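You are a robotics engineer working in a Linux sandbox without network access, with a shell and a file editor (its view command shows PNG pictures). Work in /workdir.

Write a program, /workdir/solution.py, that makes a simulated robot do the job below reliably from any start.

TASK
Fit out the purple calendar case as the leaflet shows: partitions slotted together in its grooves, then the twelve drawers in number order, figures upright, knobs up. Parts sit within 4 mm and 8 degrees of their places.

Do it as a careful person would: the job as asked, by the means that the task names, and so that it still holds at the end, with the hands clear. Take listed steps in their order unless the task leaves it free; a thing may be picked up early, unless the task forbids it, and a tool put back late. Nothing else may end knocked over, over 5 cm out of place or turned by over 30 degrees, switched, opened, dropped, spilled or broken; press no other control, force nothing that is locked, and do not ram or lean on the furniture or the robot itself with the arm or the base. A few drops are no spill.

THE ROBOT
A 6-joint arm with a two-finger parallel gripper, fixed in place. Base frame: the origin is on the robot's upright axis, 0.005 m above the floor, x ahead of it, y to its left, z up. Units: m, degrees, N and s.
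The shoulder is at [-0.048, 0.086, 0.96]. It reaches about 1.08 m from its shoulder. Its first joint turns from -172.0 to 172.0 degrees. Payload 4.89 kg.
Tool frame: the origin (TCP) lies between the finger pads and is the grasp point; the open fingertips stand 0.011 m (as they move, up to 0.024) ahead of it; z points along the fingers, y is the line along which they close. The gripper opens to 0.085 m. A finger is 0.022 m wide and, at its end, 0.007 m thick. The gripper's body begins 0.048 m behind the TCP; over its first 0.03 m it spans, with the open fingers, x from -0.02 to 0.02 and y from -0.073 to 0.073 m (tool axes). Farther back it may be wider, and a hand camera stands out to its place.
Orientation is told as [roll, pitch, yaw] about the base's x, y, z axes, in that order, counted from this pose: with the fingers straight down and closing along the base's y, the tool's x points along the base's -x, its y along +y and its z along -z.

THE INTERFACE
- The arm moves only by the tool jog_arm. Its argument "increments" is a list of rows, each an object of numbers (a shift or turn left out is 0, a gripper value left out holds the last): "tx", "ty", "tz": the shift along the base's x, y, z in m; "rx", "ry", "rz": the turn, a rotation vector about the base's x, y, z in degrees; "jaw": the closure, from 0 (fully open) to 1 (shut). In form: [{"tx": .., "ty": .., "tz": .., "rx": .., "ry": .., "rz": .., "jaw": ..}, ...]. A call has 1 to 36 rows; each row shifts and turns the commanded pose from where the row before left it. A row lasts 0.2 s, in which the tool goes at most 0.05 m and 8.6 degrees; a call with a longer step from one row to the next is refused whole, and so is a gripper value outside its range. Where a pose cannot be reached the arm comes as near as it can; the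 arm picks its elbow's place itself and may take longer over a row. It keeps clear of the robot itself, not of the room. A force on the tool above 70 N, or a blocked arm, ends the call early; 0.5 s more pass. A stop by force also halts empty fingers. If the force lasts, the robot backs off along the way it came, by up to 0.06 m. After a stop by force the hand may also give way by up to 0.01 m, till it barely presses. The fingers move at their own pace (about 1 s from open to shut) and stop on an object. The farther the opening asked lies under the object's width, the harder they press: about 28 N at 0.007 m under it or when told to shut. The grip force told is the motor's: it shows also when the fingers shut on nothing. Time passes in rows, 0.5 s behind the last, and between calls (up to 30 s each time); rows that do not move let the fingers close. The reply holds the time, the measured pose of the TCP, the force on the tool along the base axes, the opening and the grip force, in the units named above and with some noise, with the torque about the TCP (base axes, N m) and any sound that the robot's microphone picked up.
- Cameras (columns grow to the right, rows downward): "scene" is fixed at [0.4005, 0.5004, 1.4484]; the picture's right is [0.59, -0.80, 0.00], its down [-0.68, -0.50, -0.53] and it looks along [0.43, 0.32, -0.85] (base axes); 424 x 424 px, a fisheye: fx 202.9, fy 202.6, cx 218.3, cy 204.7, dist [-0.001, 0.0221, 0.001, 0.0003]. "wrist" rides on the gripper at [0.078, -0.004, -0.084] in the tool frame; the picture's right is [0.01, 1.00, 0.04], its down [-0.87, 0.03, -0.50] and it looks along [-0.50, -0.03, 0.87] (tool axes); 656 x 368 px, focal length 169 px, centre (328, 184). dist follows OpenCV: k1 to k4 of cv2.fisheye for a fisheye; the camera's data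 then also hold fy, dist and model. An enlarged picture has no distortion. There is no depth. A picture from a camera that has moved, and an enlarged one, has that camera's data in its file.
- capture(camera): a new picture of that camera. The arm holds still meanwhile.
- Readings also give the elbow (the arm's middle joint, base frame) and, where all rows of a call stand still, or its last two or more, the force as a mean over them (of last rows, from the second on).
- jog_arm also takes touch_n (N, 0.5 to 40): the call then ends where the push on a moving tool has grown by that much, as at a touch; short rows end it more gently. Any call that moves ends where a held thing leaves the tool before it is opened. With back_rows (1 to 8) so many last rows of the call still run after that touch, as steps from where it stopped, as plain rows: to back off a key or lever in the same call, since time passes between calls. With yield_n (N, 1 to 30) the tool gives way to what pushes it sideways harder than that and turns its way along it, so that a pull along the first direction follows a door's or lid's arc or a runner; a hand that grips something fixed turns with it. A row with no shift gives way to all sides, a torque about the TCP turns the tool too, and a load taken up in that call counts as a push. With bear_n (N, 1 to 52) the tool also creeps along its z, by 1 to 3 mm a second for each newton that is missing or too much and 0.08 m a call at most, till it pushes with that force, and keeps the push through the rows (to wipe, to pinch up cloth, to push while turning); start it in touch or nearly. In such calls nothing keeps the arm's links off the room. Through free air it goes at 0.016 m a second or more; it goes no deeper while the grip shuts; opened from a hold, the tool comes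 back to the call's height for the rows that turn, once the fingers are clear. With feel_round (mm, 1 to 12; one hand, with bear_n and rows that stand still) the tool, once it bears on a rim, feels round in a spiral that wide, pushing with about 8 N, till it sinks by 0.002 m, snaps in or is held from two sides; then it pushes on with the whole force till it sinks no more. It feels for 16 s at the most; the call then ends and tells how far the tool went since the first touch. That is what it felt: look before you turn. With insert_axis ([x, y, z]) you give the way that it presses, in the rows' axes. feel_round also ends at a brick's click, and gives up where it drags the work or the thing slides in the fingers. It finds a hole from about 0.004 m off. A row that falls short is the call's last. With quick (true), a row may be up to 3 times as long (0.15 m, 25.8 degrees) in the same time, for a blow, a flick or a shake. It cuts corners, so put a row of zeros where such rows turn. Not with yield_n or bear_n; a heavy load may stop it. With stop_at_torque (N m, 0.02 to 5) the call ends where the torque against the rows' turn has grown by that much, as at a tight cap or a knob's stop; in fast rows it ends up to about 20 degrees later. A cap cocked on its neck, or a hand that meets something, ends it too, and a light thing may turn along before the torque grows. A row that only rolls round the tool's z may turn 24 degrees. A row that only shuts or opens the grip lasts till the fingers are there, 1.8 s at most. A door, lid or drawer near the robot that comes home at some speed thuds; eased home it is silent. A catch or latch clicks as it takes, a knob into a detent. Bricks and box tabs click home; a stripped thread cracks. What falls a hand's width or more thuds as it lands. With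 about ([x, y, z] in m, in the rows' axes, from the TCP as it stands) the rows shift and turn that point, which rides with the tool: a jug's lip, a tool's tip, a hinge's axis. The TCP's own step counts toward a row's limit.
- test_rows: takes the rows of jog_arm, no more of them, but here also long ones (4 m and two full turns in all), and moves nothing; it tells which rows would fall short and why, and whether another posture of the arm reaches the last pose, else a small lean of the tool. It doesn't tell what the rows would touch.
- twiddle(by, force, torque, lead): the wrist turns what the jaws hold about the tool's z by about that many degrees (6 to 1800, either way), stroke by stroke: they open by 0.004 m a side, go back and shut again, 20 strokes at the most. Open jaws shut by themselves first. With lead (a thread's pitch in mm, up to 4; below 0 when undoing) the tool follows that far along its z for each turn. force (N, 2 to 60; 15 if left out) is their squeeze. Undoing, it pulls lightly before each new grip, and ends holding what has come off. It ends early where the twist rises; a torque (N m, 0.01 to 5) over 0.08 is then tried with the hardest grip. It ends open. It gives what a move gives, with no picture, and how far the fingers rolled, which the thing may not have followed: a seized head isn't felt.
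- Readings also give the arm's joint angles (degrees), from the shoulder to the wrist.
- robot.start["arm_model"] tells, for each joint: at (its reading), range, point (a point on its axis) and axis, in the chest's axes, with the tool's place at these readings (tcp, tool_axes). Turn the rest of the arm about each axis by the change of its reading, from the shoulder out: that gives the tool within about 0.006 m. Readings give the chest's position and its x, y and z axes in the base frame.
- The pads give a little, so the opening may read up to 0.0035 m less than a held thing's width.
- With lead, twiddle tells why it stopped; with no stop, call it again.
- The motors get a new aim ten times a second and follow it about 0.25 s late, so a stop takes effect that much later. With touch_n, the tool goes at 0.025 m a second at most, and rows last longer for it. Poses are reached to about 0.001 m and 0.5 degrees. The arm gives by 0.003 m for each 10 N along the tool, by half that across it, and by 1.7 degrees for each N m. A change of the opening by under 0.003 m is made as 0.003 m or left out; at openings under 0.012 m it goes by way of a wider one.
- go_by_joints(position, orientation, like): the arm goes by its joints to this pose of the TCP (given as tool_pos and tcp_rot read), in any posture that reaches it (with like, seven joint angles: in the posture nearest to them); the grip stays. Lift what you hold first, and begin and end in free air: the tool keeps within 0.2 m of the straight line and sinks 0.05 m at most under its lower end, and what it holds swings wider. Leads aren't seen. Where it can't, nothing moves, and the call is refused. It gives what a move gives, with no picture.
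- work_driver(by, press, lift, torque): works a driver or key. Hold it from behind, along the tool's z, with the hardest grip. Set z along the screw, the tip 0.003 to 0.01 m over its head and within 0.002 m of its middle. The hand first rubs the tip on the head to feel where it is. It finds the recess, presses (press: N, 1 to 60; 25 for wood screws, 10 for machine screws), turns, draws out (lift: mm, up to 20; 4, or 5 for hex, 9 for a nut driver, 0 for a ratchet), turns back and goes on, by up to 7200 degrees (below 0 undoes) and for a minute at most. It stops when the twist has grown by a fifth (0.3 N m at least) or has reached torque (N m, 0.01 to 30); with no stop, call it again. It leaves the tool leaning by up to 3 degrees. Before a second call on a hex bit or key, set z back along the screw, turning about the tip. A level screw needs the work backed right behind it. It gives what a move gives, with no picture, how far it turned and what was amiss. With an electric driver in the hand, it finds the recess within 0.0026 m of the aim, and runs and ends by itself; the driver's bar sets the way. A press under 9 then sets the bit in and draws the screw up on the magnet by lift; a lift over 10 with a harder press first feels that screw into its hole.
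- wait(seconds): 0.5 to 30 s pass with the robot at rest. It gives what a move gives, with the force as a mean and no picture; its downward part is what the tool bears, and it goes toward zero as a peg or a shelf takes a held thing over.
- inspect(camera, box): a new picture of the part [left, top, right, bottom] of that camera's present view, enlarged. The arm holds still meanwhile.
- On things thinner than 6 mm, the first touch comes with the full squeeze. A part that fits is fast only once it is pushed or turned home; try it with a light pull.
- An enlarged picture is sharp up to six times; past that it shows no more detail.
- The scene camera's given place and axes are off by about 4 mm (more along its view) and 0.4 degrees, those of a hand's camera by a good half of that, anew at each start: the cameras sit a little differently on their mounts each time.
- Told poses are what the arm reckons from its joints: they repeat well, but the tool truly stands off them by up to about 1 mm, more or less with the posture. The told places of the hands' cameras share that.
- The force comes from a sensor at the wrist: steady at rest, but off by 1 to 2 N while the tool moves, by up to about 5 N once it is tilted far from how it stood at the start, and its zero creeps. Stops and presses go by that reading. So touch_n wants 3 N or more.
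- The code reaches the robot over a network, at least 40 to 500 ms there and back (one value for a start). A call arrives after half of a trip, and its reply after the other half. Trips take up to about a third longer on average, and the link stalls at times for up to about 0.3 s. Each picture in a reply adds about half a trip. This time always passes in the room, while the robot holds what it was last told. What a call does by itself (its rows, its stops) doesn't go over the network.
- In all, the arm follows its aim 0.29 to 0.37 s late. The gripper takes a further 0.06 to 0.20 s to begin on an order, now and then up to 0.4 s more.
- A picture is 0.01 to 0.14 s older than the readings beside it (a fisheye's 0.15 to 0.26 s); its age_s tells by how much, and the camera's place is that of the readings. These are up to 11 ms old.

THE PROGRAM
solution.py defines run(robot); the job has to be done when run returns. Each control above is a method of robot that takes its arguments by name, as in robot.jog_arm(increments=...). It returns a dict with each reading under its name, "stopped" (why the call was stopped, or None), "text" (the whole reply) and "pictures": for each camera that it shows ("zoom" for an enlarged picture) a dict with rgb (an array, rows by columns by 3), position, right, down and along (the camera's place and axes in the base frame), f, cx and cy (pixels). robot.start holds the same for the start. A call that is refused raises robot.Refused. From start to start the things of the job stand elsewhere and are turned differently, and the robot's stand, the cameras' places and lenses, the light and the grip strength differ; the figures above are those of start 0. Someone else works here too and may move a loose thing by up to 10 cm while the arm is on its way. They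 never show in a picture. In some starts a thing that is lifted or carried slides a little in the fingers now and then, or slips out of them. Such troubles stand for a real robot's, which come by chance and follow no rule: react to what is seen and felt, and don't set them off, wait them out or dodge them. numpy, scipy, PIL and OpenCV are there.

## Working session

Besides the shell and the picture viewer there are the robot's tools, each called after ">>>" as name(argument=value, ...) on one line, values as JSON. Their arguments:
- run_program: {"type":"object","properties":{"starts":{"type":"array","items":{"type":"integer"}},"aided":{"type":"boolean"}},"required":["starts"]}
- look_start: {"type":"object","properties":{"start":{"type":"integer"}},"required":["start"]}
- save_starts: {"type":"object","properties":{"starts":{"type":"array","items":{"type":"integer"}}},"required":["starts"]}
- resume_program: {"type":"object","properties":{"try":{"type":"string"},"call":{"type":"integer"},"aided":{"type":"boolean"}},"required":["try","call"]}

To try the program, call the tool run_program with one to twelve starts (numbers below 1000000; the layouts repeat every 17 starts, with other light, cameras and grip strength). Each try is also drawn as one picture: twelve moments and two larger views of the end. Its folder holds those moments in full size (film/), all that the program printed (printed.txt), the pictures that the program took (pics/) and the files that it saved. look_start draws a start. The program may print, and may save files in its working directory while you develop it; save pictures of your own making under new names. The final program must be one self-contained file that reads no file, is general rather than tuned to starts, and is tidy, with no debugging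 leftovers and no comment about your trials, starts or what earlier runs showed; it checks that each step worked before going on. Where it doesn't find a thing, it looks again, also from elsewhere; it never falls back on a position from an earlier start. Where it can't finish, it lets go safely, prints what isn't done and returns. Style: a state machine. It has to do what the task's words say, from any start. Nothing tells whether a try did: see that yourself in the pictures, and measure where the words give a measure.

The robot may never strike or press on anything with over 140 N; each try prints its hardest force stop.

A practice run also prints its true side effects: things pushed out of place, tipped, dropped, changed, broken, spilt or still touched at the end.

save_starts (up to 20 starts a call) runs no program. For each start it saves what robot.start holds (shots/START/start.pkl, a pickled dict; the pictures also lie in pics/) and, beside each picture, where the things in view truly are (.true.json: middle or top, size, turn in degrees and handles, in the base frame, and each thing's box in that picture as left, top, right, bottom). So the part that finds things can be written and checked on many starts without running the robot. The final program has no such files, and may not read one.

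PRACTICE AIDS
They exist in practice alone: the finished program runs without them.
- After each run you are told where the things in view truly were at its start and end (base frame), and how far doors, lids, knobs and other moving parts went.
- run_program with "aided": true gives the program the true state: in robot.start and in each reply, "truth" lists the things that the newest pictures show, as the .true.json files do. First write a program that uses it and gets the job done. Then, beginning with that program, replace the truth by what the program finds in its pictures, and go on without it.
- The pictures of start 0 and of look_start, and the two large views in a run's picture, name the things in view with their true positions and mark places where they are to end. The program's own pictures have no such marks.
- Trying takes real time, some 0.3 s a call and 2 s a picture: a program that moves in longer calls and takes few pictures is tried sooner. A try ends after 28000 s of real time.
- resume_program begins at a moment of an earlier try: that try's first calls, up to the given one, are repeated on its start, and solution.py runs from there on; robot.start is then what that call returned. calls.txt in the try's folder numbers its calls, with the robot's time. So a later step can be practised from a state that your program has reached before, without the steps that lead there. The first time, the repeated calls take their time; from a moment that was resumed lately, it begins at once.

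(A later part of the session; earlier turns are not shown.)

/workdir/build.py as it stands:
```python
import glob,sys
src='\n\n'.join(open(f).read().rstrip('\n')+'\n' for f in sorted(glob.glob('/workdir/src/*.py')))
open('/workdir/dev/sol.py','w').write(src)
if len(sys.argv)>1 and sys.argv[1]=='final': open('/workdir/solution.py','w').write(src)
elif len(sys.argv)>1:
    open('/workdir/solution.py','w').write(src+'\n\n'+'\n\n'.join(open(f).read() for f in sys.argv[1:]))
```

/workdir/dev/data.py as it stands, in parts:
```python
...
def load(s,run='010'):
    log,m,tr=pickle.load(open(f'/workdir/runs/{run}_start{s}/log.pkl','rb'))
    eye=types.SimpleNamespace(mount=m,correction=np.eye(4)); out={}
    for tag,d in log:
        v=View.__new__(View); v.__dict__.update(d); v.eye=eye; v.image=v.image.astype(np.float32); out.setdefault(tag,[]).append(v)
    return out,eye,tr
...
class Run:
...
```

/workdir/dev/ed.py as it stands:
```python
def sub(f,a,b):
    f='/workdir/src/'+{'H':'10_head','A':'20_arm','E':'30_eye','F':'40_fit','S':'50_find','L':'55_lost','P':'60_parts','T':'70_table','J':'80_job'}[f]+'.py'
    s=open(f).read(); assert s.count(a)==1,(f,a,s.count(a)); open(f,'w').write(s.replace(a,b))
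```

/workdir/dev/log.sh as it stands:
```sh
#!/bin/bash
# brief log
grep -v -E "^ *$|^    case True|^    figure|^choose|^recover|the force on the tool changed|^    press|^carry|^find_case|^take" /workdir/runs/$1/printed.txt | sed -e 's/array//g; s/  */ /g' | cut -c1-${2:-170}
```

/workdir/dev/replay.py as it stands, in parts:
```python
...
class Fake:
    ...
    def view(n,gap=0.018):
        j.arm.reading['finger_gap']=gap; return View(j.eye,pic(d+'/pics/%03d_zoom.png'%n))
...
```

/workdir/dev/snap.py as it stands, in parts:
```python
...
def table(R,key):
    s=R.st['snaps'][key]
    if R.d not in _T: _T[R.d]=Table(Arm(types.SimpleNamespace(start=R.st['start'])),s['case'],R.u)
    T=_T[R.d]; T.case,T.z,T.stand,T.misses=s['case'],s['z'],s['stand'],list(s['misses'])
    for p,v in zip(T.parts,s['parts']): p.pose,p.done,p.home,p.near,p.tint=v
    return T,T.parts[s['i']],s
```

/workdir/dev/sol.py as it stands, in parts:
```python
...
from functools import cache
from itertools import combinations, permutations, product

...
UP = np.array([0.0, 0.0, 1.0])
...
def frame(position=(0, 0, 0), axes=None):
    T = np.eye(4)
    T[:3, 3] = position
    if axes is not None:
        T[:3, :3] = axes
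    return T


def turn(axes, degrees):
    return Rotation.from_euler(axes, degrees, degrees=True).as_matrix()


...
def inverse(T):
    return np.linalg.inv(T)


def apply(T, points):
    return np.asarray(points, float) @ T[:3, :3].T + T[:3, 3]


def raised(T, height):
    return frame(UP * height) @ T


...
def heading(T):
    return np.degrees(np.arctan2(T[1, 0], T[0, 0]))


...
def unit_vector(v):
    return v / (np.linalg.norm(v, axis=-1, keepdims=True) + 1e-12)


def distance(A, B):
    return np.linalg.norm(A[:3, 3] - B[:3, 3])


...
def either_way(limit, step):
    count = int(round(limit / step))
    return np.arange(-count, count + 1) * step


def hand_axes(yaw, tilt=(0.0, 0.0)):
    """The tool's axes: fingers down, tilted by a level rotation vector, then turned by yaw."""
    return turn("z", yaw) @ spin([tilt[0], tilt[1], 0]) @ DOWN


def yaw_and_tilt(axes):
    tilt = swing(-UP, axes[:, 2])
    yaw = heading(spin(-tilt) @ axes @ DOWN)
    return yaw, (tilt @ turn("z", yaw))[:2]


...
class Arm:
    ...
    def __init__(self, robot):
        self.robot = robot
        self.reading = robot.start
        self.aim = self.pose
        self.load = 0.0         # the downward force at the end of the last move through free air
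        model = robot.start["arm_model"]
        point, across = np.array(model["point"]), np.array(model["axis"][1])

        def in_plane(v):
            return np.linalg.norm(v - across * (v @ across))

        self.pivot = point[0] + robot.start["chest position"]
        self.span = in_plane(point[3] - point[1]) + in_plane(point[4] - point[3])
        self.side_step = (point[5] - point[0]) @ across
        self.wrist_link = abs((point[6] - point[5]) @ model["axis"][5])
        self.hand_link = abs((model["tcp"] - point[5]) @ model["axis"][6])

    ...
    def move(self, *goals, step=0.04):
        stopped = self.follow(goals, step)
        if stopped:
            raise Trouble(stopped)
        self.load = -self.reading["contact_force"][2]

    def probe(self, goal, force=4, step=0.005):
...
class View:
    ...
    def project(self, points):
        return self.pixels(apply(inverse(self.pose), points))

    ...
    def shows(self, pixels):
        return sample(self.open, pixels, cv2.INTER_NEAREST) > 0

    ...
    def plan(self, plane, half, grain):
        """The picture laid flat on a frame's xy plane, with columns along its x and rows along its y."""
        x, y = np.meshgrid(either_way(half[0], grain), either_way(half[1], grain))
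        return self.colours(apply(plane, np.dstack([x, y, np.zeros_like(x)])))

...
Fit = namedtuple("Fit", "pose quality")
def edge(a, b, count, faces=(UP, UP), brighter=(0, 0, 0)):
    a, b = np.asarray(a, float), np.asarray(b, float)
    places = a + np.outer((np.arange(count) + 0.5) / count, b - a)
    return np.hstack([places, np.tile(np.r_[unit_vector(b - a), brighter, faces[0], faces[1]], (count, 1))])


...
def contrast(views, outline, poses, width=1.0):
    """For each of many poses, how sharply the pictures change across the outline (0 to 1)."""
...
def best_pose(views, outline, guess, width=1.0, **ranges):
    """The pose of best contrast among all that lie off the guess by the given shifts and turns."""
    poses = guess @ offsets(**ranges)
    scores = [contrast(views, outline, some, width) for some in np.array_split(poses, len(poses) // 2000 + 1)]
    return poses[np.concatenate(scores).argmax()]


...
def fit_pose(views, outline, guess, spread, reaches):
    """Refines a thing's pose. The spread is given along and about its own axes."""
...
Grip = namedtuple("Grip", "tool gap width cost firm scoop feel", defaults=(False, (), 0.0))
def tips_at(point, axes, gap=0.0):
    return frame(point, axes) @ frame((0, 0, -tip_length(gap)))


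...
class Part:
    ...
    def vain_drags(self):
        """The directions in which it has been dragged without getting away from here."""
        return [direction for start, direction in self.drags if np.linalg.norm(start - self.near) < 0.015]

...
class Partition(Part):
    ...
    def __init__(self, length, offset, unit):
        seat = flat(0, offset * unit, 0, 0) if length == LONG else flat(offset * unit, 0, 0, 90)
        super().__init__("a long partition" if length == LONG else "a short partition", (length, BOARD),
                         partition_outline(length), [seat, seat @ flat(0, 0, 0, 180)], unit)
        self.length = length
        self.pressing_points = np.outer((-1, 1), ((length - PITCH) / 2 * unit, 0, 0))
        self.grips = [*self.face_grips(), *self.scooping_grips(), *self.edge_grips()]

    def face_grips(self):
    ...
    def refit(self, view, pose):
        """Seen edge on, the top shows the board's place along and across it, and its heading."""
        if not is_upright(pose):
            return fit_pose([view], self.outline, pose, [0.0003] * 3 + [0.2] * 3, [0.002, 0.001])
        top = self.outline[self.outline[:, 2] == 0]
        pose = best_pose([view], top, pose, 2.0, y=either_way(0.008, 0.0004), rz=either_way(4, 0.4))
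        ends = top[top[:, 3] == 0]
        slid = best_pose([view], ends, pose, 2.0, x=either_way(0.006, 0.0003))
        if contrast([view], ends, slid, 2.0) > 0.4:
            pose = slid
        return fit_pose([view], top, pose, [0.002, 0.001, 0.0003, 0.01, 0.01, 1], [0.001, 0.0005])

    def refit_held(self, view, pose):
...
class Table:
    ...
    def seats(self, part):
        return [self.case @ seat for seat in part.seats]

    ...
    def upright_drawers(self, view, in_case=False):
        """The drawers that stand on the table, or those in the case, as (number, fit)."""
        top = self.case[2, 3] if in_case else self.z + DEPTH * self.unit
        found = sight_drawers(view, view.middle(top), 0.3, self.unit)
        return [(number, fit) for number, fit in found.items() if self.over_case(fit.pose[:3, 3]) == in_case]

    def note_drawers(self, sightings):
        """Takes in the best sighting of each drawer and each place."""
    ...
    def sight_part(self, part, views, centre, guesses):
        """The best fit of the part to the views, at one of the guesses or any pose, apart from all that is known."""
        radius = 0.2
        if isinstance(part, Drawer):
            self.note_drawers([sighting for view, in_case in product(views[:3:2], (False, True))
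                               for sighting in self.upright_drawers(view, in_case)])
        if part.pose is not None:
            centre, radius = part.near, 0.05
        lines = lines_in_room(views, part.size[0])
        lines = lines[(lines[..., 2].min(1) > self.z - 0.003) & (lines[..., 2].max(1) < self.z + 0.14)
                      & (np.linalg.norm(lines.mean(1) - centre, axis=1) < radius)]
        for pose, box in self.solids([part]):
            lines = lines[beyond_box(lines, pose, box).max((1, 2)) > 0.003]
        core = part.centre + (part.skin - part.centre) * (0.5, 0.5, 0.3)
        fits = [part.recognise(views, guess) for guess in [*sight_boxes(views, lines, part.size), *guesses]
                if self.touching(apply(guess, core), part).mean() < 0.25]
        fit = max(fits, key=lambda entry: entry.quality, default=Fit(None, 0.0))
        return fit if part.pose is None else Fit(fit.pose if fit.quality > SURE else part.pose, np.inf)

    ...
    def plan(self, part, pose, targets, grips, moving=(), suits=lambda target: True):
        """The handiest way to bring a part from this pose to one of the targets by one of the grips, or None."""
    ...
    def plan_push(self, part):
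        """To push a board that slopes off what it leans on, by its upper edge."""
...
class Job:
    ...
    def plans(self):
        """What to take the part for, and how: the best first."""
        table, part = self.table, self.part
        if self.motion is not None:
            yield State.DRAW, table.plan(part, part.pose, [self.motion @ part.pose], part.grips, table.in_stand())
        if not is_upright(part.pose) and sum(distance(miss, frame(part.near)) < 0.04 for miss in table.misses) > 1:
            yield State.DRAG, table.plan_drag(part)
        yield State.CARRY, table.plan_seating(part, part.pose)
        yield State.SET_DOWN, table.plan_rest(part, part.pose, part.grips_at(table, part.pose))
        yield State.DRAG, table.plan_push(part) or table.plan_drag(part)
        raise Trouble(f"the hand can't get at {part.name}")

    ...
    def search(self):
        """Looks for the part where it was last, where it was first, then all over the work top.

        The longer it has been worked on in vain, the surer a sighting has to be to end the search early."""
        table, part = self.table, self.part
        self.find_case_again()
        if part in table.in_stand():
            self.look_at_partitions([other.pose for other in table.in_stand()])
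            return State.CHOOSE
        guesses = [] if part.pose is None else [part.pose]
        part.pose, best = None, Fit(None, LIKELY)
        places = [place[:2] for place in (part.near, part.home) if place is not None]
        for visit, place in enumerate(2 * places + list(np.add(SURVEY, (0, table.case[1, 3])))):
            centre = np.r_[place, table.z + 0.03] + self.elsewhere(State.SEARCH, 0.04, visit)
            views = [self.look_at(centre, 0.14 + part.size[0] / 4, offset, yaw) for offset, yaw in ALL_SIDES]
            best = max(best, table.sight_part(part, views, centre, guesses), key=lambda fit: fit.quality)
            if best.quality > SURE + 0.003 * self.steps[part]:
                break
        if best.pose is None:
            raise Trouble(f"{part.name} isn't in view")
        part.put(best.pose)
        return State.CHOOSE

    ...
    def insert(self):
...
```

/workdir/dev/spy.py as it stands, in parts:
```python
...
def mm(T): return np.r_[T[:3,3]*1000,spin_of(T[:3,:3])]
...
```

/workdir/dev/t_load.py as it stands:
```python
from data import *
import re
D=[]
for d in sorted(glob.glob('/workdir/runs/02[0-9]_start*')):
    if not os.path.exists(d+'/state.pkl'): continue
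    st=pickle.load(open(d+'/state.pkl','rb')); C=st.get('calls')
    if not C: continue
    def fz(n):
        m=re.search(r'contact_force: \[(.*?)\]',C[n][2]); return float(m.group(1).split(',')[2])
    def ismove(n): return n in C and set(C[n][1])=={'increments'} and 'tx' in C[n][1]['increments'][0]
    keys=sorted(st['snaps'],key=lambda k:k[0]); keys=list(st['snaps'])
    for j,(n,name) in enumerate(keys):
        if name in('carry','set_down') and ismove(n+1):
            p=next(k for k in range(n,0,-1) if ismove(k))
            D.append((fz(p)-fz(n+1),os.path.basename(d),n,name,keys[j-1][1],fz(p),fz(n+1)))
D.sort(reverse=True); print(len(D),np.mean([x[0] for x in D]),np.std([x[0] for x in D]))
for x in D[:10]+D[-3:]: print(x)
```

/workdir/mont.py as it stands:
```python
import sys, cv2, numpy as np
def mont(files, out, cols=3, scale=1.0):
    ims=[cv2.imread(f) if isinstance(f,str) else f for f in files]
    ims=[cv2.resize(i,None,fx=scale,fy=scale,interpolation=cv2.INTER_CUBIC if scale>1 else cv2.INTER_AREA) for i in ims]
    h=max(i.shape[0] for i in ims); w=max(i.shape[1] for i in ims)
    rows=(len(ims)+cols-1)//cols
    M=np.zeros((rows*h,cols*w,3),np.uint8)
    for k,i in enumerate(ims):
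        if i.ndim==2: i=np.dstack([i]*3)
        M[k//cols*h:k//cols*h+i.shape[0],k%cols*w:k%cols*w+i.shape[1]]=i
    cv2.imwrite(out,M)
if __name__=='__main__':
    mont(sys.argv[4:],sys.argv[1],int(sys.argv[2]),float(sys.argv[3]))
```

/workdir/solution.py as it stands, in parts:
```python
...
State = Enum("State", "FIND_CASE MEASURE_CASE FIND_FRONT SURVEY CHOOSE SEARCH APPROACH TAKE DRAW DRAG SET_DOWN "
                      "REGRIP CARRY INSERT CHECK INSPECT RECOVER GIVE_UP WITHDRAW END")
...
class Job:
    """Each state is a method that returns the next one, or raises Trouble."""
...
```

View /tmp/m.png

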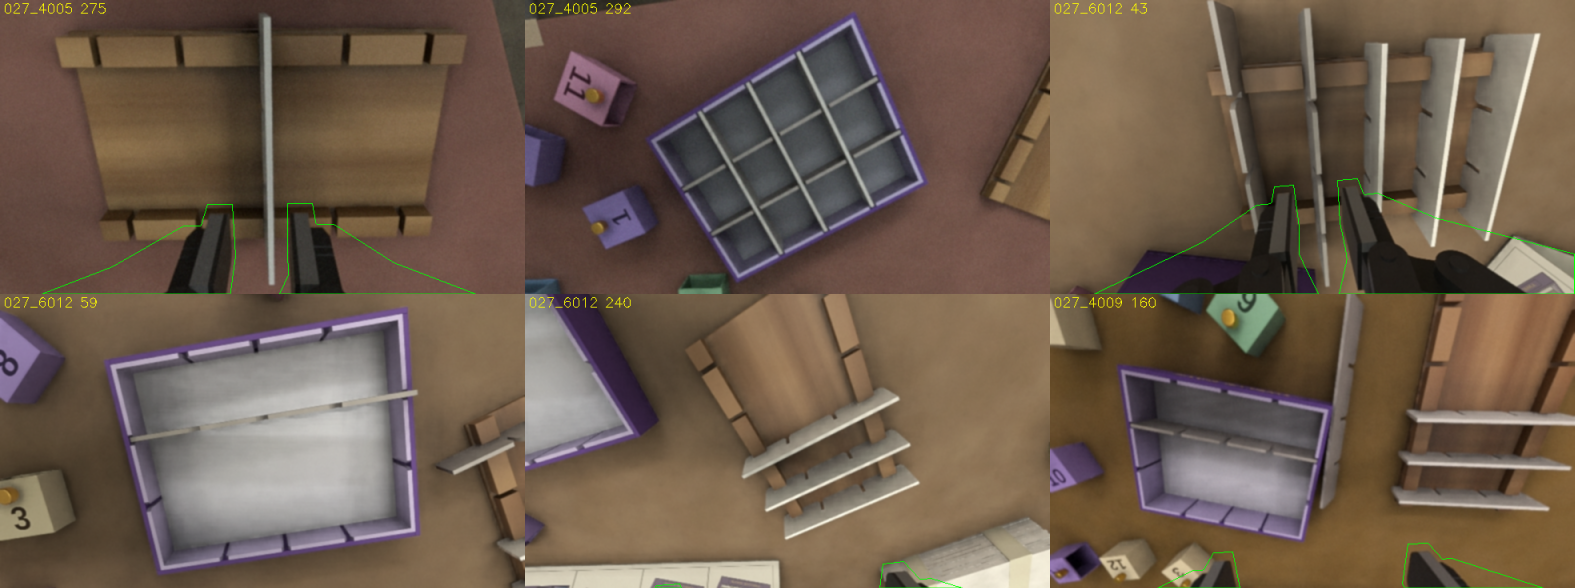

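```bash
cd /workdir && grep -n "def lift" -A 9 src/80_job.py && grep -n "def plan_push" -A 36 src/70_table.py && cat dev/snap.py && sed -n 1,30p dev/t_search.py
```

```text
141:    def lift(self):
142-        """Raises the part a little, and lets it down again if something heavier comes along with it."""
143-        arm, start, load = self.arm, self.arm.aim, self.arm.load
144-        arm.move(raised(start, 0.02), step=0.012)
145-        if arm.load - load > 2.5:
146-            arm.probe(start, force=8)
147-            self.let_go()
148-            raise Trouble(f"{self.part.name} is stuck")
149-
150-    def line_up(self, with_case):
209:    def plan_push(self, part):
210-        """To push a board that slopes off what it leans on, by its upper edge."""
211-        slope = part.pose[:3, 2] * np.sign(part.pose[2, 2])
212-        downhill, upper_edge = -unit_vector(slope * (1, 1, 0)), part.near + slope * part.size[2] / 2
213-        if isinstance(part, Drawer) or slope[2] < 0.2 or len(part.vain_drags()) > 1:
214-            return None
215-        behind, grips = upper_edge - 0.016 * downhill - 0.008 * UP, []
216-        for x, yaw, tilt in product(either_way(0.02, 0.02), range(0, 360, 90), (0, -20, 20)):
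217-            tool = tips_at(behind + x * part.pose[:3, 0], hand_axes(heading(part.pose) + yaw, (0, tilt)))
218-            grips.append(Grip(inverse(part.pose) @ tool, 0.0, 0.0, 300 * abs(x)))
219-        return self.plan(part, part.pose, [frame(0.045 * downhill) @ part.pose], grips)
220-
221-    def plan_drag(self, part):
222-        """To slide a part into the open under the shut fingertips, away from where grips have failed."""
223-        skin = apply(part.pose, part.skin)
224-        middle = skin[np.abs(part.skin[:, 0]) < 0.025]
225-
226-        def merit(shift):
227-            blocked = np.mean([self.touching(skin + share * shift, part, -0.001) for share in np.linspace(0.1, 1, 10)])
228-            away = min([0.15] + [np.linalg.norm(part.near + shift - miss[:3, 3]) for miss in self.misses])
229-            tried = sum(direction @ unit_vector(shift) > 0.65 for direction in part.vain_drags())
230-            return (min(self.clearance(middle + shift, [part]), 0.05) - 2 * blocked + away - 0.2 * tried
231-                    + 0.3 * shift @ self.arm.inward(part.near) + self.in_free_room(part.near + shift, 0.02))
232-
233-        rising = part.normals @ part.pose[2, :3]
234-        top = skin[rising == rising.max()].mean(0) + 0.004 * UP
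235-        grips = [Grip(inverse(part.pose) @ tips_at(top, hand_axes(yaw, (0, tilt))), 0.0, 0.0, 0.0, feel=0.01)
236-                 for yaw, tilt in product(range(0, 360, 20), (0, -15, -30, -45))]
237-        shifts = sorted((0.04 * turn("z", yaw)[0] for yaw in range(0, 360, 15)), key=merit, reverse=True)
238-        plans = (self.plan(part, part.pose, [frame(shift) @ part.pose], grips) for shift in shifts)
239-        return next(filter(None, plans), None)
240-
241-    def plan_draw(self, part):
242-        """A partition by which to draw the stand along, and the motion, that bring this part within reach."""
243-        parts = self.in_stand()
244-        handle = min(parts, key=lambda other: np.linalg.norm(other.near - self.arm.pivot))
245-        toward = handle.pose[:3, 1] * np.sign(handle.pose[:3, 1] @ self.arm.inward(handle.near))
import sys; sys.path.insert(0,'/workdir/dev')
from data import *
_T={}
def table(R,key):
    s=R.st['snaps'][key]
    if R.d not in _T: _T[R.d]=Table(Arm(types.SimpleNamespace(start=R.st['start'])),s['case'],R.u)
    T=_T[R.d]; T.case,T.z,T.stand,T.misses=s['case'],s['z'],s['stand'],list(s['misses'])
    for p,v in zip(T.parts,s['parts']): p.pose,p.done,p.home,p.near,p.tint=v
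    return T,T.parts[s['i']],s
import sys,time; sys.path.insert(0,'/workdir/dev')
from snap import *
from multiprocessing import Pool
_se=sol.straight_edges
def one(d):
    cv2.setNumThreads(1); R=Run(os.path.basename(d)); out=[]
    for S in R.st['searches']:
        if S['i']>1: continue
        key=[k for k in R.st['snaps'] if k[1]=='search' and k[0]<S['call']][-1]
        views=[R.view(c) for c in [c for c in R.calls if c<=S['call']][-5:]]; res=[]
        for cap in (0.14,):
            T,p,s=table(R,key); T.case=S['case']; p.pose=None; sol.straight_edges=lambda v,l:_se(v,min(l,cap)); t=time.time()
            T.note_part(p,views,S['centre'])
            res.append('%s %.0fs'%('none' if p.pose is None else 'NEW %s'%(p.near*1000) if S['found'] is None else 'd%.1f'%(1000*distance(p.pose,S['found'])),time.time()-t))
        out.append('%d%s:%s'%(S['call'],'' if S['found'] is not None else '(none)',' '.join(res)))
    return d[-13:]+' '+' | '.join(out)
if __name__=='__main__':
    ds=[d for p in sys.argv[1:] for d in sorted(glob.glob('/workdir/runs/%s*'%p))]
    with Pool(2) as P:
        for o in P.imap(one,ds): print(o,flush=True)
```

```bash
cd /workdir/dev && cat > t_seat.py <<'EOF'
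from snap import *
from multiprocessing import Pool
def one(d):
    cv2.setNumThreads(1); R=Run(os.path.basename(d)); out=[]
    for S in R.st['searches'][:14]:
        if S['i']>4: continue
        key=[k for k in R.st['snaps'] if k[1]=='search' and k[0]<S['call']][-1]
        views=[R.view(c) for c in [c for c in R.calls if c<=S['call']][-5:]]
        T,p,s=table(R,key); T.case=S['case']
        for q in T.partitions:
            if not (q.done or q is p): continue
            seat=T.seats(q)[0]; top=q.outline[q.outline[:,2]==0]; top[:,6:9]=0
            f=fit_pose(views,top,seat,[0.0005]*3+[0.2]*3,[0.001,0.0005])
            ins=np.mean([v.shows(v.project(apply(seat,top[:,:3]))) for v in views])
            out.append((q.done,round(f.quality,2),round(float(contrast(views,top,f.pose)),2),round(float(ins),2),round(float(np.linalg.norm(seat[:2,3]-S['centre'][:2])),2),d[-13:],S['call'],T.parts.index(q)))
    return out
if __name__=='__main__':
    ds=[d for p in sys.argv[1:] for d in sorted(glob.glob('/workdir/runs/%s*'%p))]
    with Pool(3) as P: O=sum(P.map(one,ds),[])
    pickle.dump(O,open('/tmp/seat.pkl','wb'))
    pos=[o for o in O if o[0] and o[4]<0.08]; neg=[o for o in O if not o[0]]
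    print(len(pos),len(neg))
    for o in sorted(pos,key=lambda o:o[1]*o[2])[:10]: print(o)
    for o in sorted(neg,key=lambda o:-o[1]*o[2])[:14]: print(o)
EOF
nproc; timeout 560 python3 t_seat.py 027 026
```

```text
2
73 259
(True, 0.24, 0.22, 1.0, 0.04, '026_start4006', 465, 3)
(True, 0.47, 0.44, 1.0, 0.03, '027_start6004', 280, 3)
(True, 0.58, 0.44, 1.0, 0.01, '026_start4001', 267, 2)
(True, 0.75, 0.56, 1.0, 0.07, '027_start4003', 335, 0)
(True, 0.77, 0.58, 1.0, 0.06, '026_start4006', 195, 0)
(True, 0.75, 0.62, 1.0, 0.06, '026_start4012', 258, 2)
(True, 0.8, 0.64, 1.0, 0.01, '027_start6001', 428, 0)
(True, 0.8, 0.64, 1.0, 0.05, '027_start6004', 280, 1)
(True, 0.77, 0.67, 1.0, 0.04, '027_start6004', 280, 2)
(True, 0.82, 0.63, 1.0, 0.05, '027_start6001', 428, 1)
(False, 1.0, 0.82, 1.0, 0.04, '027_start4005', 302, 4)
(False, 1.0, 0.82, 1.0, 0.02, '027_start4005', 322, 4)
(False, 1.0, 0.82, 1.0, 0.09, '027_start4005', 342, 4)
(False, 1.0, 0.78, 0.28, 0.29, '027_start4005', 312, 4)
(False, 1.0, 0.76, 0.15, 0.27, '027_start4005', 332, 4)
(False, 0.95, 0.73, 0.14, 0.34, '027_start4005', 362, 4)
(False, 0.75, 0.66, 0.13, 0.29, '027_start6012', 158, 0)
(False, 0.63, 0.47, 0.41, 0.24, '027_start6003', 276, 1)
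(False, 0.58, 0.49, 0.06, 0.29, '027_start6012', 178, 0)
(False, 0.8, 0.34, 0.05, 0.31, '026_start4011', 605, 4)
(False, 0.58, 0.46, 1.0, 0.04, '026_start4005', 369, 4)
(False, 0.56, 0.47, 1.0, 0.01, '026_start4005', 389, 4)
(False, 0.54, 0.46, 0.98, 0.05, '027_start6012', 69, 0)
(False, 0.65, 0.38, 0.07, 0.29, '026_start4011', 561, 4)
```

```bash
cd /workdir && cat > /tmp/e.py <<'EOF'
import sys; sys.path.insert(0,'/workdir/dev')
from ed import sub
sub('P','''        self.length = length
''','''        self.length = length
        self.top = self.outline[self.outline[:, 2] == 0]
        self.plain_top = self.top * np.repeat((1, 1, 0, 1, 1), 3)       # against a ground of any brightness
''')
sub('P','''        top = self.outline[self.outline[:, 2] == 0]
        pose = best_pose([view], top, pose, 2.0, y=either_way(0.008, 0.0004), rz=either_way(4, 0.4))
        ends = top[top[:, 3] == 0]
''','''        pose = best_pose([view], self.top, pose, 2.0, y=either_way(0.008, 0.0004), rz=either_way(4, 0.4))
        ends = self.top[self.top[:, 3] == 0]
''')
sub('P','''        return fit_pose([view], top, pose, [0.002, 0.001, 0.0003, 0.01, 0.01, 1], [0.001, 0.0005])
''','''        return fit_pose([view], self.top, pose, [0.002, 0.001, 0.0003, 0.01, 0.01, 1], [0.001, 0.0005])
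''')
sub('P','''        top = self.outline[self.outline[:, 2] == 0]
        top[:, 6:9] = 0
        return fit_pose([view], top, pose, [1e-6, 0.001, 1e-6, 0.001, 0.001, 1], [0.001, 0.0005])
''','''        return fit_pose([view], self.plain_top, pose, [1e-6, 0.001, 1e-6, 0.001, 0.001, 1], [0.001, 0.0005])

    def shows_top(self, views, pose):
        return fit_pose(views, self.plain_top, pose, [0.0005] * 3 + [0.2] * 3, [0.001, 0.0005]).quality > 0.7
''')
sub('T','''        radius = 0.2
        if isinstance(part, Drawer):
            self.note_drawers([sighting for view, in_case in product(views[:3:2], (False, True))
                               for sighting in self.upright_drawers(view, in_case)])
''','''        radius, seat = 0.2, self.seats(part)[0]
        if isinstance(part, Drawer):
            self.note_drawers([sighting for view, in_case in product(views[:3:2], (False, True))
                               for sighting in self.upright_drawers(view, in_case)])
        elif distance(seat, frame(centre)) < 0.12 and part.shows_top(views, seat):
            return Fit(seat, np.inf)
''')
sub('T','''        fit = max(fits, key=lambda entry: entry.quality, default=Fit(None, 0.0))
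''','''        taken = [other.pose for other in self.parts if other is not part and other.pose is not None]
        fits = [fit for fit in fits if all(distance(fit.pose, pose) > 0.008 for pose in taken)]
        fit = max(fits, key=lambda entry: entry.quality, default=Fit(None, 0.0))
''')
sub('J','''            best = max(best, table.sight_part(part, views, centre, guesses), key=lambda fit: fit.quality)
''','''            fit = table.sight_part(part, views, centre, guesses)
            if fit.quality > best.quality + 0.15 * (visit >= 2 * len(places)):
                best = fit
''')
sub('J','''        The longer it has been worked on in vain, the surer a sighting has to be to end the search early."""
''','''        A sighting has to be the surer, the less the part is expected there and the longer it has been worked on."""
''')
sub('T','''    def plan_push(self, part):
        """To push a board that slopes off what it leans on, by its upper edge."""
        slope = part.pose[:3, 2] * np.sign(part.pose[2, 2])
        downhill, upper_edge = -unit_vector(slope * (1, 1, 0)), part.near + slope * part.size[2] / 2
        if isinstance(part, Drawer) or slope[2] < 0.2 or len(part.vain_drags()) > 1:
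            return None
        behind, grips = upper_edge - 0.016 * downhill - 0.008 * UP, []
        for x, yaw, tilt in product(either_way(0.02, 0.02), range(0, 360, 90), (0, -20, 20)):
            tool = tips_at(behind + x * part.pose[:3, 0], hand_axes(heading(part.pose) + yaw, (0, tilt)))
            grips.append(Grip(inverse(part.pose) @ tool, 0.0, 0.0, 300 * abs(x)))
        return self.plan(part, part.pose, [frame(0.045 * downhill) @ part.pose], grips)

    def plan_drag(self, part):
        """To slide a part into the open under the shut fingertips, away from where grips have failed."""
''','''    def plan_push(self, part, points, shift):
        """To shift a part with the shut fingertips, from behind one of these points on its edge."""
        grips = []
        for point, yaw, tilt in product(points, range(0, 360, 90), (0, -20, 20)):
            tool = tips_at(point - 0.016 * unit_vector(shift), hand_axes(heading(part.pose) + yaw, (0, tilt)))
            grips.append(Grip(inverse(part.pose) @ tool, 0.0, 0.0, 300 * np.linalg.norm(point - points[0])))
        return self.plan(part, part.pose, [frame(shift) @ part.pose], grips)

    def plan_topple(self, part):
        """To push a board that slopes off what it leans on, by its upper edge."""
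        slope = part.pose[:3, 2] * np.sign(part.pose[2, 2])
        if isinstance(part, Drawer) or slope[2] < 0.2 or len(part.vain_drags()) > 1:
            return None
        upper_edge = part.near + slope * part.size[2] / 2 + np.outer((0, -0.02, 0.02), part.pose[:3, 0])
        return self.plan_push(part, upper_edge - 0.008 * UP, -0.045 * unit_vector(slope * (1, 1, 0)))

    def plan_drag(self, part):
        """To slide a part into the open, away from where grips have failed: under the fingertips, else by its end."""
''')
sub('T','''        plans = (self.plan(part, part.pose, [frame(shift) @ part.pose], grips) for shift in shifts)
        return next(filter(None, plans), None)
''','''        drags = (self.plan(part, part.pose, [frame(shift) @ part.pose], grips) for shift in shifts)
        lengthwise = sorted(np.outer((-0.07, 0.07), turn("z", heading(part.pose))[:, 0]), key=merit, reverse=True)
        pushes = (self.plan_push(part, [part.near - unit_vector(shift) * part.size[0] / 2], shift)
                  for shift in lengthwise)
        return next(filter(None, chain(drags, pushes)), None)
''')
sub('H','from itertools import combinations,','from itertools import chain, combinations,')
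sub('J','table.plan_push(part) or','table.plan_topple(part) or')
sub('A','''        self.load = 0.0         # the downward force at the end of the last move through free air
''','''        self.loads = []         # the downward force at the end of each move through free air
''')
sub('A','''        self.load = -self.reading["contact_force"][2]
''','''        self.loads.append(-self.reading["contact_force"][2])
''')
sub('J','''        arm, start, load = self.arm, self.arm.aim, self.arm.load
        arm.move(raised(start, 0.02), step=0.012)
        if arm.load - load > 2.5:
''','''        arm, start = self.arm, self.arm.aim
        arm.move(raised(start, 0.02), step=0.012)
        if arm.loads[-1] - max(arm.loads[-4:-1]) > 2.3:
''')
EOF
python3 /tmp/e.py && python3 build.py && awk 'length>120' dev/sol.py; cd dev && sed -i 's/p=next(k for k in range(n,0,-1) if ismove(k))/p=min([k for k in range(n,0,-1) if ismove(k)][:3],key=fz)/' t_load.py && python3 t_load.py | head -8; python3 - <<'EOF'
from snap import *
import time
R=Run('027*4009'); T,p,s=table(R,(168,'approach')); t=time.time(); pl=T.plan_drag(p); print(time.time()-t)
print(mm(p.pose),mm(T.case)); print(pl and (mm(p.pose@pl.grip.tool),yaw_and_tilt((p.pose@pl.grip.tool)[:3,:3]),mm(pl.target),pl.cost))
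EOF
```

```text
724 0.2718232044198895 0.4849463052953038
(3.4000000000000004, '026_start4005', 396, 'set_down', 'take', 0.7, -2.7)
(1.5, '020_start229', 170, 'set_down', 'take', 0.4, -1.1)
(1.4000000000000001, '023_start3026', 198, 'carry', 'take', -0.2, -1.6)
(1.4000000000000001, '023_start3025', 169, 'carry', 'take', -0.8, -2.2)
(1.4000000000000001, '023_start3020', 427, 'carry', 'take', 0.3, -1.1)
(1.4000000000000001, '020_start229', 211, 'carry', 'regrip', -0.2, -1.6)
(1.4, '026_start4010', 293, 'set_down', 'take', 0.0, -1.4)
3.26965069770813
[ 761.77  383.06  733.26 -158.28   12.21   -2.33] [ 796.44  250.27  778.76   -0.     -0.   -104.16]
(array([ 647.13,  393.19,  776.74,  -13.86, -179.47,    0.  ]), (np.float64(-8.830160852359175), array([-0., -0.])), array([ 830.94,  372.32,  733.26, -158.28,   12.21,   -2.33]), np.float64(0.04750310092354829))
```

```bash
cd /workdir; cat dev/mkresume.py; cat > dev/stop.py <<'EOF'
_choose=Job.choose
def choose_(self):
    r=_choose(self)
    return State.WITHDRAW if self.part is not None and self.motion is None and self.table.parts.index(self.part)>1 else r
Job.choose=choose_
EOF
python3 dev/mkresume.py 027_4009 168 approach dev/stop.py; tail -c 400 solution.py
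```

```text
# usage: mkresume.py RUNPAT CALL STATE [extra dev files]  -> solution.py for resume_program
import sys,glob,pickle,base64,os
d=glob.glob('/workdir/runs/'+sys.argv[1].replace('_','*'))[0]; st=pickle.load(open(d+'/state.pkl','rb')); s=st['snaps'][int(sys.argv[2]),sys.argv[3]]
blob=base64.b64encode(pickle.dumps((sys.argv[3],s,{k:st[k] for k in ('mount','correction','unit','start')}))).decode()
open('/tmp/resume.py','w').write('import base64\nRESUME=pickle.loads(base64.b64decode(%r))\n'%blob)
os.system('python3 /workdir/build.py dev/spy.py dev/trace.py /tmp/resume.py '+' '.join(sys.argv[4:])); print(os.path.basename(d))
027_start4009
ZQoRz/hpD/lyR0VRz+5oCdSVGCqRz+46Kcd5prUZYwJdG9vbF9heGVzlF2UKF2UKEe/8AAAAAAAAEe/QGJN0vGp/Ee/Kjbi6xxDLWVdlChHv0BiTdLxqfxHP/AAAAAAAABHvzOpKjBVMmFlXZQoRz8qNuLrHEMtR78zqSowVTJhR7/wAAAAAAAAZWV1dXWHlC4='))


_choose=Job.choose
def choose_(self):
    r=_choose(self)
    return State.WITHDRAW if self.part is not None and self.motion is None and self.table.parts.index(self.part)>1 else r
Job.choose=choose_
```

>>> resume_program(try="027_start4009", call=168, aided=true)

```text
start 4009: the program ran to its end; ended at 743 s after 145 calls; force stops 0; side effects: none; picture: runs/028_start4009/film.png
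truly, at the start (base frame, m): purple calendar case middle [0.796, 0.25, 0.756], turned -104.0 degrees; long partition middle [0.682, 0.526, 0.759], turned -95.0 degrees; long partition middle [0.724, 0.522, 0.759], turned -95.0 degrees; short partition middle [0.767, 0.518, 0.759], turned 85.0 degrees; short partition middle [0.81, 0.515, 0.759], turned 85.0 degrees; short partition middle [0.852, 0.511, 0.759], turned 85.0 degrees; day one drawer middle [0.949, -0.047, 0.761], turned 10.0 degrees; day two drawer middle [0.601, -0.1, 0.761], turned 144.0 degrees; day three drawer middle [0.957, 0.15, 0.761], turned -57.0 degrees; day four drawer middle [0.882, -0.179, 0.761], turned 176.0 degrees; day five drawer middle [0.651, 0.105, 0.761], turned 82.0 degrees; day six drawer middle [0.667, 0.296, 0.761], turned -139.0 degrees; day seven drawer middle [0.627, 0.233, 0.761], turned -118.0 degrees; day eight drawer middle [0.964, -0.168, 0.761], turned 88.0 degrees; day nine drawer middle [0.649, -0.135, 0.761], turned 52.0 degrees; day ten drawer middle [0.795, 0.033, 0.761], turned 103.0 degrees
truly, at the end (base frame, m): purple calendar case middle [0.797, 0.25, 0.756], turned -104.0 degrees; long partition middle [0.82, 0.244, 0.757], turned 76.0 degrees; long partition middle [0.773, 0.256, 0.757], turned -104.0 degrees; short partition middle [0.768, 0.518, 0.759], turned 85.0 degrees; short partition middle [0.809, 0.515, 0.759], turned 85.0 degrees; short partition middle [0.852, 0.511, 0.759], turned 85.0 degrees; day one drawer middle [0.949, -0.047, 0.761], turned 10.0 degrees; day two drawer middle [0.601, -0.1, 0.761], turned 144.0 degrees; day three drawer middle [0.957, 0.15, 0.761], turned -57.0 degrees; day four drawer middle [0.882, -0.179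, 0.761], turned 176.0 degrees; day five drawer middle [0.651, 0.105, 0.761], turned 82.0 degrees; day six drawer middle [0.667, 0.296, 0.761], turned -139.0 degrees; day seven drawer middle [0.627, 0.233, 0.761], turned -118.0 degrees; day eight drawer middle [0.964, -0.168, 0.761], turned 88.0 degrees; day nine drawer middle [0.649, -0.135, 0.761], turned 52.0 degrees; day ten drawer middle [0.795, 0.033, 0.761], turned 103.0 degrees
```

```bash
cd /workdir && python3 dev/story.py 028_ | cut -c1-900; python3 dev/mkresume.py 027_6012 55 search dev/stop.py
```

```text
== 009 tip/0/159 !APPR3 S17(.78>159) tip/0/159 S39(.77>90) body/0/90 S71(1.0>90) body/0/90 S100(1.05>90) scoop/57/0 set5 sl0.7 ck142

027_start6012
```

>>> resume_program(try="027_start6012", call=55, aided=true)

```text
start 6012: the program ran to its end; ended at 1916 s after 633 calls; force stops 0; side effects: none; picture: runs/029_start6012/film.png
truly, at the start (base frame, m): purple calendar case middle [0.73, 0.297, 0.771], turned -85.0 degrees; long partition middle [0.712, 0.529, 0.774], turned -68.0 degrees; long partition middle [0.757, 0.541, 0.774], turned -67.0 degrees; short partition middle [0.796, 0.564, 0.774], turned 112.0 degrees; short partition middle [0.837, 0.581, 0.774], turned 112.0 degrees; short partition middle [0.879, 0.598, 0.774], turned 112.0 degrees; day one drawer middle [0.983, 0.005, 0.776], turned 39.0 degrees; day two drawer middle [0.866, 0.062, 0.776], turned -1.0 degrees; day three drawer middle [0.759, 0.093, 0.776], turned 95.0 degrees; day four drawer middle [0.855, -0.128, 0.776], turned -68.0 degrees; day five drawer middle [0.768, 0.028, 0.776], turned -94.0 degrees; day six drawer middle [0.691, -0.101, 0.776], turned 162.0 degrees; day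 seven drawer middle [0.668, 0.001, 0.776], turned 95.0 degrees; day eight drawer middle [0.648, 0.104, 0.776], turned 135.0 degrees; day nine drawer middle [0.594, 0.011, 0.776], turned -151.0 degrees; day ten drawer middle [0.888, 0.185, 0.776], turned -55.0 degrees
truly, at the end (base frame, m): purple calendar case middle [0.73, 0.297, 0.771], turned -85.0 degrees; long partition middle [0.714, 0.53, 0.774], turned -67.0 degrees; long partition middle [0.703, 0.297, 0.794], turned -85.0 degrees; short partition middle [0.798, 0.564, 0.774], turned 113.0 degrees; short partition middle [0.839, 0.582, 0.774], turned 113.0 degrees; short partition middle [0.881, 0.599, 0.774], turned 113.0 degrees; day one drawer middle [0.983, 0.005, 0.776], turned 39.0 degrees; day two drawer middle [0.866, 0.062, 0.776], turned -1.0 degrees; day three drawer middle [0.759, 0.093, 0.776], turned 95.0 degrees; day four drawer middle [0.855, -0.128, 0.776], turned -68.0 degrees; day five drawer middle [0.768, 0.028, 0.776], turned -94.0 degrees; day six drawer middle [0.691, -0.101, 0.776], turned 162.0 degrees; day seven drawer middle [0.668, 0.001, 0.776], turned 95.0 degrees; day eight drawer middle [0.648, 0.104, 0.776], turned 135.0 degrees; day nine drawer middle [0.594, 0.011, 0.776], turned -151.0 degrees; day ten drawer middle [0.888, 0.185, 0.776], turned -55.0 degrees
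```

```bash
cd /workdir && dev/log.sh 029_start6012 220 | grep -v "note_part \[\]" | head -64
```

```text
 note_part [(0.6, [704.0, 297.0, 794.0])]
 note_part [(0.67, [716.0, 531.0, 775.0])]
 note_part [(0.6, [704.0, 297.0, 794.0])]
 note_part [(0.31, [839.0, 610.0, 781.0])]
 note_part [(0.53, [704.0, 297.0, 795.0])]
 note_part [(0.04, [775.0, 197.0, 795.0])]
 note_part [(0.39, [989.0, 224.0, 754.0])]
 note_part [(0.0, [491.0, -65.0, 744.0])]
 note_part [(0.0, [861.0, -163.0, 747.0])]
 note_part [(0.38, [984.0, 213.0, 765.0])]
 note_part [(0.61, [995.0, 408.0, 770.0])]
 note_part [(0.65, [715.0, 530.0, 775.0])]
search 0 124 ('!!', (([905.56, 582.1 , 781.31]), 45), [([0.714, 0.53, 0.774], -67.0, 0, [0.752, 0.796])])
 refit 0.0 [ 0. 0. 0. 0. -0. -0.]
approach 124 127 SET_DOWN face c60 yaw113/-25 tilt45/0 lean45->0
APPROACH: a long partition isn't where it was
!! recover 127 a long partition 0.0163 [899.8 497.3 864.1]
 note_part [(0.42, [1002.0, 407.0, 763.0])]
 note_part [(0.67, [716.0, 531.0, 775.0])]
 note_part [(0.41, [1003.0, 408.0, 760.0])]
 note_part [(0.4, [905.0, 584.0, 778.0])]
 note_part [(0.54, [704.0, 297.0, 795.0])]
 note_part [(0.0, [488.0, 50.0, 750.0])]
 note_part [(0.39, [989.0, 224.0, 755.0])]
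 note_part [(0.0, [491.0, -56.0, 744.0])]
 note_part [(0.0, [861.0, -156.0, 763.0])]
 note_part [(0.29, [977.0, 230.0, 777.0])]
 note_part [(0.63, [998.0, 408.0, 767.0])]
 note_part [(0.63, [715.0, 530.0, 775.0])]
search 127 251 ('!!', (([906.41, 582.62, 781.21]), 47), [([0.714, 0.53, 0.774], -67.0, 0, [0.752, 0.796])])
 refit 0.0 [ 0. -0. 0. 0. -0. -0.]
approach 251 254 SET_DOWN face c62 yaw113/-25 tilt47/0 lean47->0
TAKE: a long partition isn't between the fingers
!! recover 258 a long partition 0.0 [916.6 505.7 799.6]
 note_part [(0.42, [999.0, 407.0, 766.0])]
 note_part [(0.64, [717.0, 531.0, 775.0])]
 note_part [(0.43, [990.0, 304.0, 766.0])]
 note_part [(0.34, [906.0, 583.0, 780.0])]
 note_part [(0.54, [704.0, 297.0, 795.0])]
 note_part [(0.03, [771.0, 198.0, 795.0])]
 note_part [(0.4, [989.0, 224.0, 755.0])]
 note_part [(0.0, [491.0, -60.0, 744.0])]
 note_part [(0.0, [862.0, -163.0, 747.0])]
 note_part [(0.37, [1005.0, 419.0, 757.0])]
 note_part [(0.63, [997.0, 408.0, 768.0])]
 note_part [(0.64, [715.0, 530.0, 775.0])]
search 260 384 ('!!', False, [([0.714, 0.53, 0.774], -67.0, 0, [0.752, 0.796])])
SEARCH: a long partition isn't in view
!! recover 384 a long partition 0.0847 [589.5 564.3 953.7]
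 note_part [(0.5, [1000.0, 384.0, 738.0])]
 note_part [(0.68, [716.0, 531.0, 775.0])]
 note_part [(0.4, [1002.0, 405.0, 762.0])]
 note_part [(0.61, [717.0, 531.0, 775.0])]
 note_part [(0.56, [704.0, 297.0, 794.0])]
 note_part [(0.41, [703.0, 298.0, 794.0])]
 note_part [(0.4, [990.0, 227.0, 753.0])]
 note_part [(0.0, [658.0, -23.0, 874.0])]
 note_part [(0.0, [837.0, -99.0, 883.0])]
 note_part [(0.41, [997.0, 327.0, 759.0])]
 note_part [(0.43, [997.0, 408.0, 769.0])]
 note_part [(0.59, [715.0, 530.0, 775.0])]
search 384 507 ('!!', False, [([0.714, 0.53, 0.774], -67.0, 0, [0.752, 0.796])])
SEARCH: a long partition isn't in view
!! recover 507 a long partition 0.0847 [531.2 605.8 956.3]
```

```bash
cd /workdir/dev && cat > t_nat.py <<'EOF'
from data import *
import re
for d in sorted(glob.glob('/workdir/runs/0[12][0-9]_start*')):
    if int(os.path.basename(d)[:3])<15 or not os.path.exists(d+'/state.pkl'): continue
    L=open(d+'/printed.txt').read().split('\n'); st=None
    for i,l in enumerate(L):
        if re.match(r'(CARRY|INSERT): ',l) and 'dropped' not in l and ('left the tool' in l or 'between the' in l):
            r=next(x for x in L[i:] if x.startswith('!! recover'))
            if 'partition' not in r: continue
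            st=st or pickle.load(open(d+'/state.pkl','rb'))
            p=np.array([float(x) for x in re.findall(r'-?\d+\.\d*',r.split('[')[1])])/1000
            s=next((x for x in L[i:] if x.startswith('search')),'')
            m=re.search(r'array\(\[(.*?)\]\), (\d+)',s); q=m and np.array([float(x) for x in m.group(1).split(',')])/1000
            print(d[-13:],r.split()[2],r.split()[4],l[:6],'hand',(apply(inverse(st['case']),p)*1000).round(),'found',m and ((apply(inverse(st['case']),q)*1000).round(),m.group(2)))
EOF
python3 t_nat.py
```

```text
/017_start222 77 long CARRY: hand [-282.  -70.   73.] found (array([-303.,  -72.,  -19.]), '0')
/017_start222 102 long CARRY: hand [-288.  -71.   27.] found (array([-303.,  -72.,  -20.]), '0')
/017_start224 50 long CARRY: hand [ 17. -24.  76.] found (array([ -9.,  -5., -19.]), '89')
/017_start224 232 short CARRY: hand [-302.  -83.   76.] found (array([-313.,  -87.,  -20.]), '0')
/017_start225 50 long CARRY: hand [ 143. -222.   73.] found (array([ 142., -237.,  -20.]), '0')
/017_start225 151 short CARRY: hand [  57. -225.   28.] found (array([  57., -225.,  -19.]), '0')
/018_start225 254 short CARRY: hand [ -5. -60.  73.] found (array([   2., -119.,  -44.]), '90')
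/019_start243 47 long CARRY: hand [-225.  -86.   76.] found (array([-269., -110.,  -28.]), '86')
/019_start243 217 long CARRY: hand [-215. -105.   77.] found (array([-255., -101.,  -27.]), '90')
023_start3014 77 long CARRY: hand [-263. -137.   74.] found (array([-277., -133.,  -21.]), '0')
023_start3022 135 short CARRY: hand [-259.   47.   75.] found (array([-291.,   53.,  -20.]), '0')
023_start3025 79 long CARRY: hand [-299.   28.   76.] found (array([-285.,   26.,  -21.]), '0')
023_start3025 104 long CARRY: hand [-299.   28.   28.] found (array([-286.,   26.,  -21.]), '0')
023_start3026 200 short CARRY: hand [-125. -228.   78.] found (array([-132., -240.,  -21.]), '0')
027_start6002 116 long CARRY: hand [-288.  -74.   27.] found (array([-302.,  -75.,  -19.]), '0')
027_start6002 172 short CARRY: hand [-302.   95.   54.] found (array([-309.,   94.,  -19.]), '0')
```

```bash
cd /workdir && cat dev/t_cands.py; cat src/55_lost.py; ls -la /tmp/*.pkl
```

```text
import sys,time; sys.path.insert(0,'/workdir/dev')
from snap import *
from multiprocessing import Pool
def cands(T,p,V,centre):
    lines = lines_in_room(V, p.size[0])
    lines = lines[(lines[..., 2].min(1) > T.z - 0.003) & (lines[..., 2].max(1) < T.z + 0.14)& (np.linalg.norm(lines.mean(1) - centre, axis=1) < .2)]
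    for pose, box in T.solids([p]): lines = lines[beyond_box(lines, pose, box).max((1, 2)) > 0.003]
    core = p.centre + (p.skin - p.centre) * (0.5, 0.5, 0.3)
    fits = [p.recognise(V, g) for g in sight_boxes(V, lines, p.size) if T.touching(apply(g, core), p).mean() < 0.25]
    fits.sort(key=lambda f:-f.quality); K=[]
    for f in fits:
        if f.quality>.25 and all(np.linalg.norm(apply(f.pose,p.centre)-apply(k.pose,p.centre))>.003 or angle(f.pose,k.pose)>8 for k in K): K.append(f)
    return [tuple(k) for k in K[:12]]
def one(d):
    cv2.setNumThreads(1); out=[]
    try: R=Run(os.path.basename(d)); SS=R.st['searches']; R.st['snaps']
    except Exception as e: return out
    for n,S in enumerate(SS):
        if S['i']>4: continue
        try:
            key=[k for k in R.st['snaps'] if k[1]=='search' and k[0]<S['call']][-1]
            calls=[c for c in R.calls if c<=S['call']][-5:]; V=[R.view(c) for c in calls]
            T,p,s=table(R,key); T.case=S['case']; p.pose=None
            out.append(dict(run=os.path.basename(d),n=n,key=key,calls=calls,found=S['found'],cands=cands(T,p,V,S['centre'])))
        except Exception as e: print(d,n,repr(e)[:80])
        if len(out)>=12: break
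    return out
if __name__=='__main__':
    ds=[d for p in sys.argv[1:] for d in sorted(glob.glob('/workdir/runs/%s*'%p))]; A=[]
    with Pool(os.cpu_count()) as P:
        for o in P.imap(one,ds):
            A+=o; pickle.dump(A,open('/tmp/cands.pkl','wb'))
    print(len(A))
# ---------------------------------------------------------------- finding a part in any pose

def straight_edges(view, least):
    """The picture's straight edges of at least this angle, as the rays to their two ends."""
    found = [np.zeros((0, 4))]
    for channel in np.moveaxis(np.log(view.image + 25) - np.log(25), 2, 0):
        lines = cv2.createLineSegmentDetector(quant=0.7).detect(np.uint8(channel * 105))[0]
        found += [] if lines is None else [lines[:, 0]]
    ends = np.vstack(found).reshape(-1, 2, 2)
    rays = view.rays(ends[view.shows(ends).any(1)])
    return rays[np.linalg.norm(rays[:, 0] - rays[:, 1], axis=1) > least]


def lines_in_room(views, longest):
    """Edges of one picture that meet edges of another, as their two ends in the room."""
    found, edges = [], [(view.pose[:3, 3], straight_edges(view, min(1.35 * longest, 0.14))) for view in views]
    for (here, rays), (there, others) in permutations(edges, 2):
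        own, planes = (unit_vector(np.cross(pair[:, 0], pair[:, 1])) for pair in (rays, others))
        i, j = np.nonzero(np.abs(own @ planes.T) < 0.97)
        ranges = (planes[j] @ (there - here))[:, None] / (np.einsum("nek,nk->ne", rays[i], planes[j]) + 1e-12)
        ends = here + rays[i] * ranges[..., None]
        sides = others[j] - unit_vector(ends.mean(1) - there)[:, None]
        found.append(ends[(sides.prod(1).sum(1) < 0) & (np.linalg.norm(np.ptp(ends, axis=1), axis=1) < 1.1 * longest)])
    return np.vstack(found)


def frames_along(lines):
    frames = np.tile(np.eye(4), (len(lines), 1, 1))
    along = unit_vector(lines[:, 1] - lines[:, 0])
    across = unit_vector(np.cross(UP, along))
    frames[:, :3] = np.stack([along, across, np.cross(along, across), lines.mean(1)], -1)
    return frames


def sight_boxes(views, lines, size):
    """Poses of a box of this size that have an edge along one of the lines and lie well on the pictures."""
    frames, kept, half = frames_along(lines), [], size / 2
    line = edge(half * (-0.6, 0, 0), half * (0.6, 0, 0), 12, (UP, -UP))
    for i in np.argsort(-contrast(views, line, frames)):
        if len(kept) < 50 and all((np.abs(apply(T, lines[i])) > (size[0], 0.002, 0.002)).any() for T in kept):
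            kept.append(inverse(frames[i]))
    found, hinge, outline = [], frame(half * (0, 1, 0)), box_outline(half, np.int32(size / 0.018 + 1))
    hinged = np.hstack([apply(hinge, outline[:, :3]), outline[:, 3:]])
    for T, side in product(kept, (0, 180)):
        pose = best_pose(views, hinged, inverse(T) @ flat(0, 0, 0, side), 2.0, rx=np.arange(0, 360, 5),
                         x=either_way(0.3 * size[0] - 0.005, size[0] / 14)) @ hinge
        found.append(best_pose(views, outline, pose, 2.0, x=either_way(0.2 * size[0], 0.0015)))
    return found
-rw-r--r-- 1 agent agent 592662 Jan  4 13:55 /tmp/boxes0.pkl
-rw-r--r-- 1 agent agent 592663 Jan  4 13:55 /tmp/boxes1.pkl
-rw-r--r-- 1 agent agent  13317 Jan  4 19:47 /tmp/c4011.pkl
-rw-r--r-- 1 agent agent 106779 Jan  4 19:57 /tmp/cands.pkl
-rw-r--r-- 1 agent agent  10585 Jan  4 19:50 /tmp/cands_d.pkl
-rw-r--r-- 1 agent agent 188037 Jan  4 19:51 /tmp/cands_old.pkl
-rw-r--r-- 1 agent agent 266371 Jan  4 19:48 /tmp/feat.pkl
-rw-r--r-- 1 agent agent   5260 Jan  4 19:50 /tmp/feat_d.pkl
-rw-r--r-- 1 agent agent  12619 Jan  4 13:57 /tmp/res.pkl
-rw-r--r-- 1 agent agent  46799 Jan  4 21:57 /tmp/seat.pkl
```

```bash
cd /workdir/dev && cp /tmp/cands.pkl /tmp/cands_a.pkl && (time python3 t_cands.py 027 026) > /tmp/t_cands.log 2>&1; cat /tmp/t_cands.log
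```

```text
Still running in the background as job /tmp/bash_jobs.1000/79a375921bdb (pid 11190).
```

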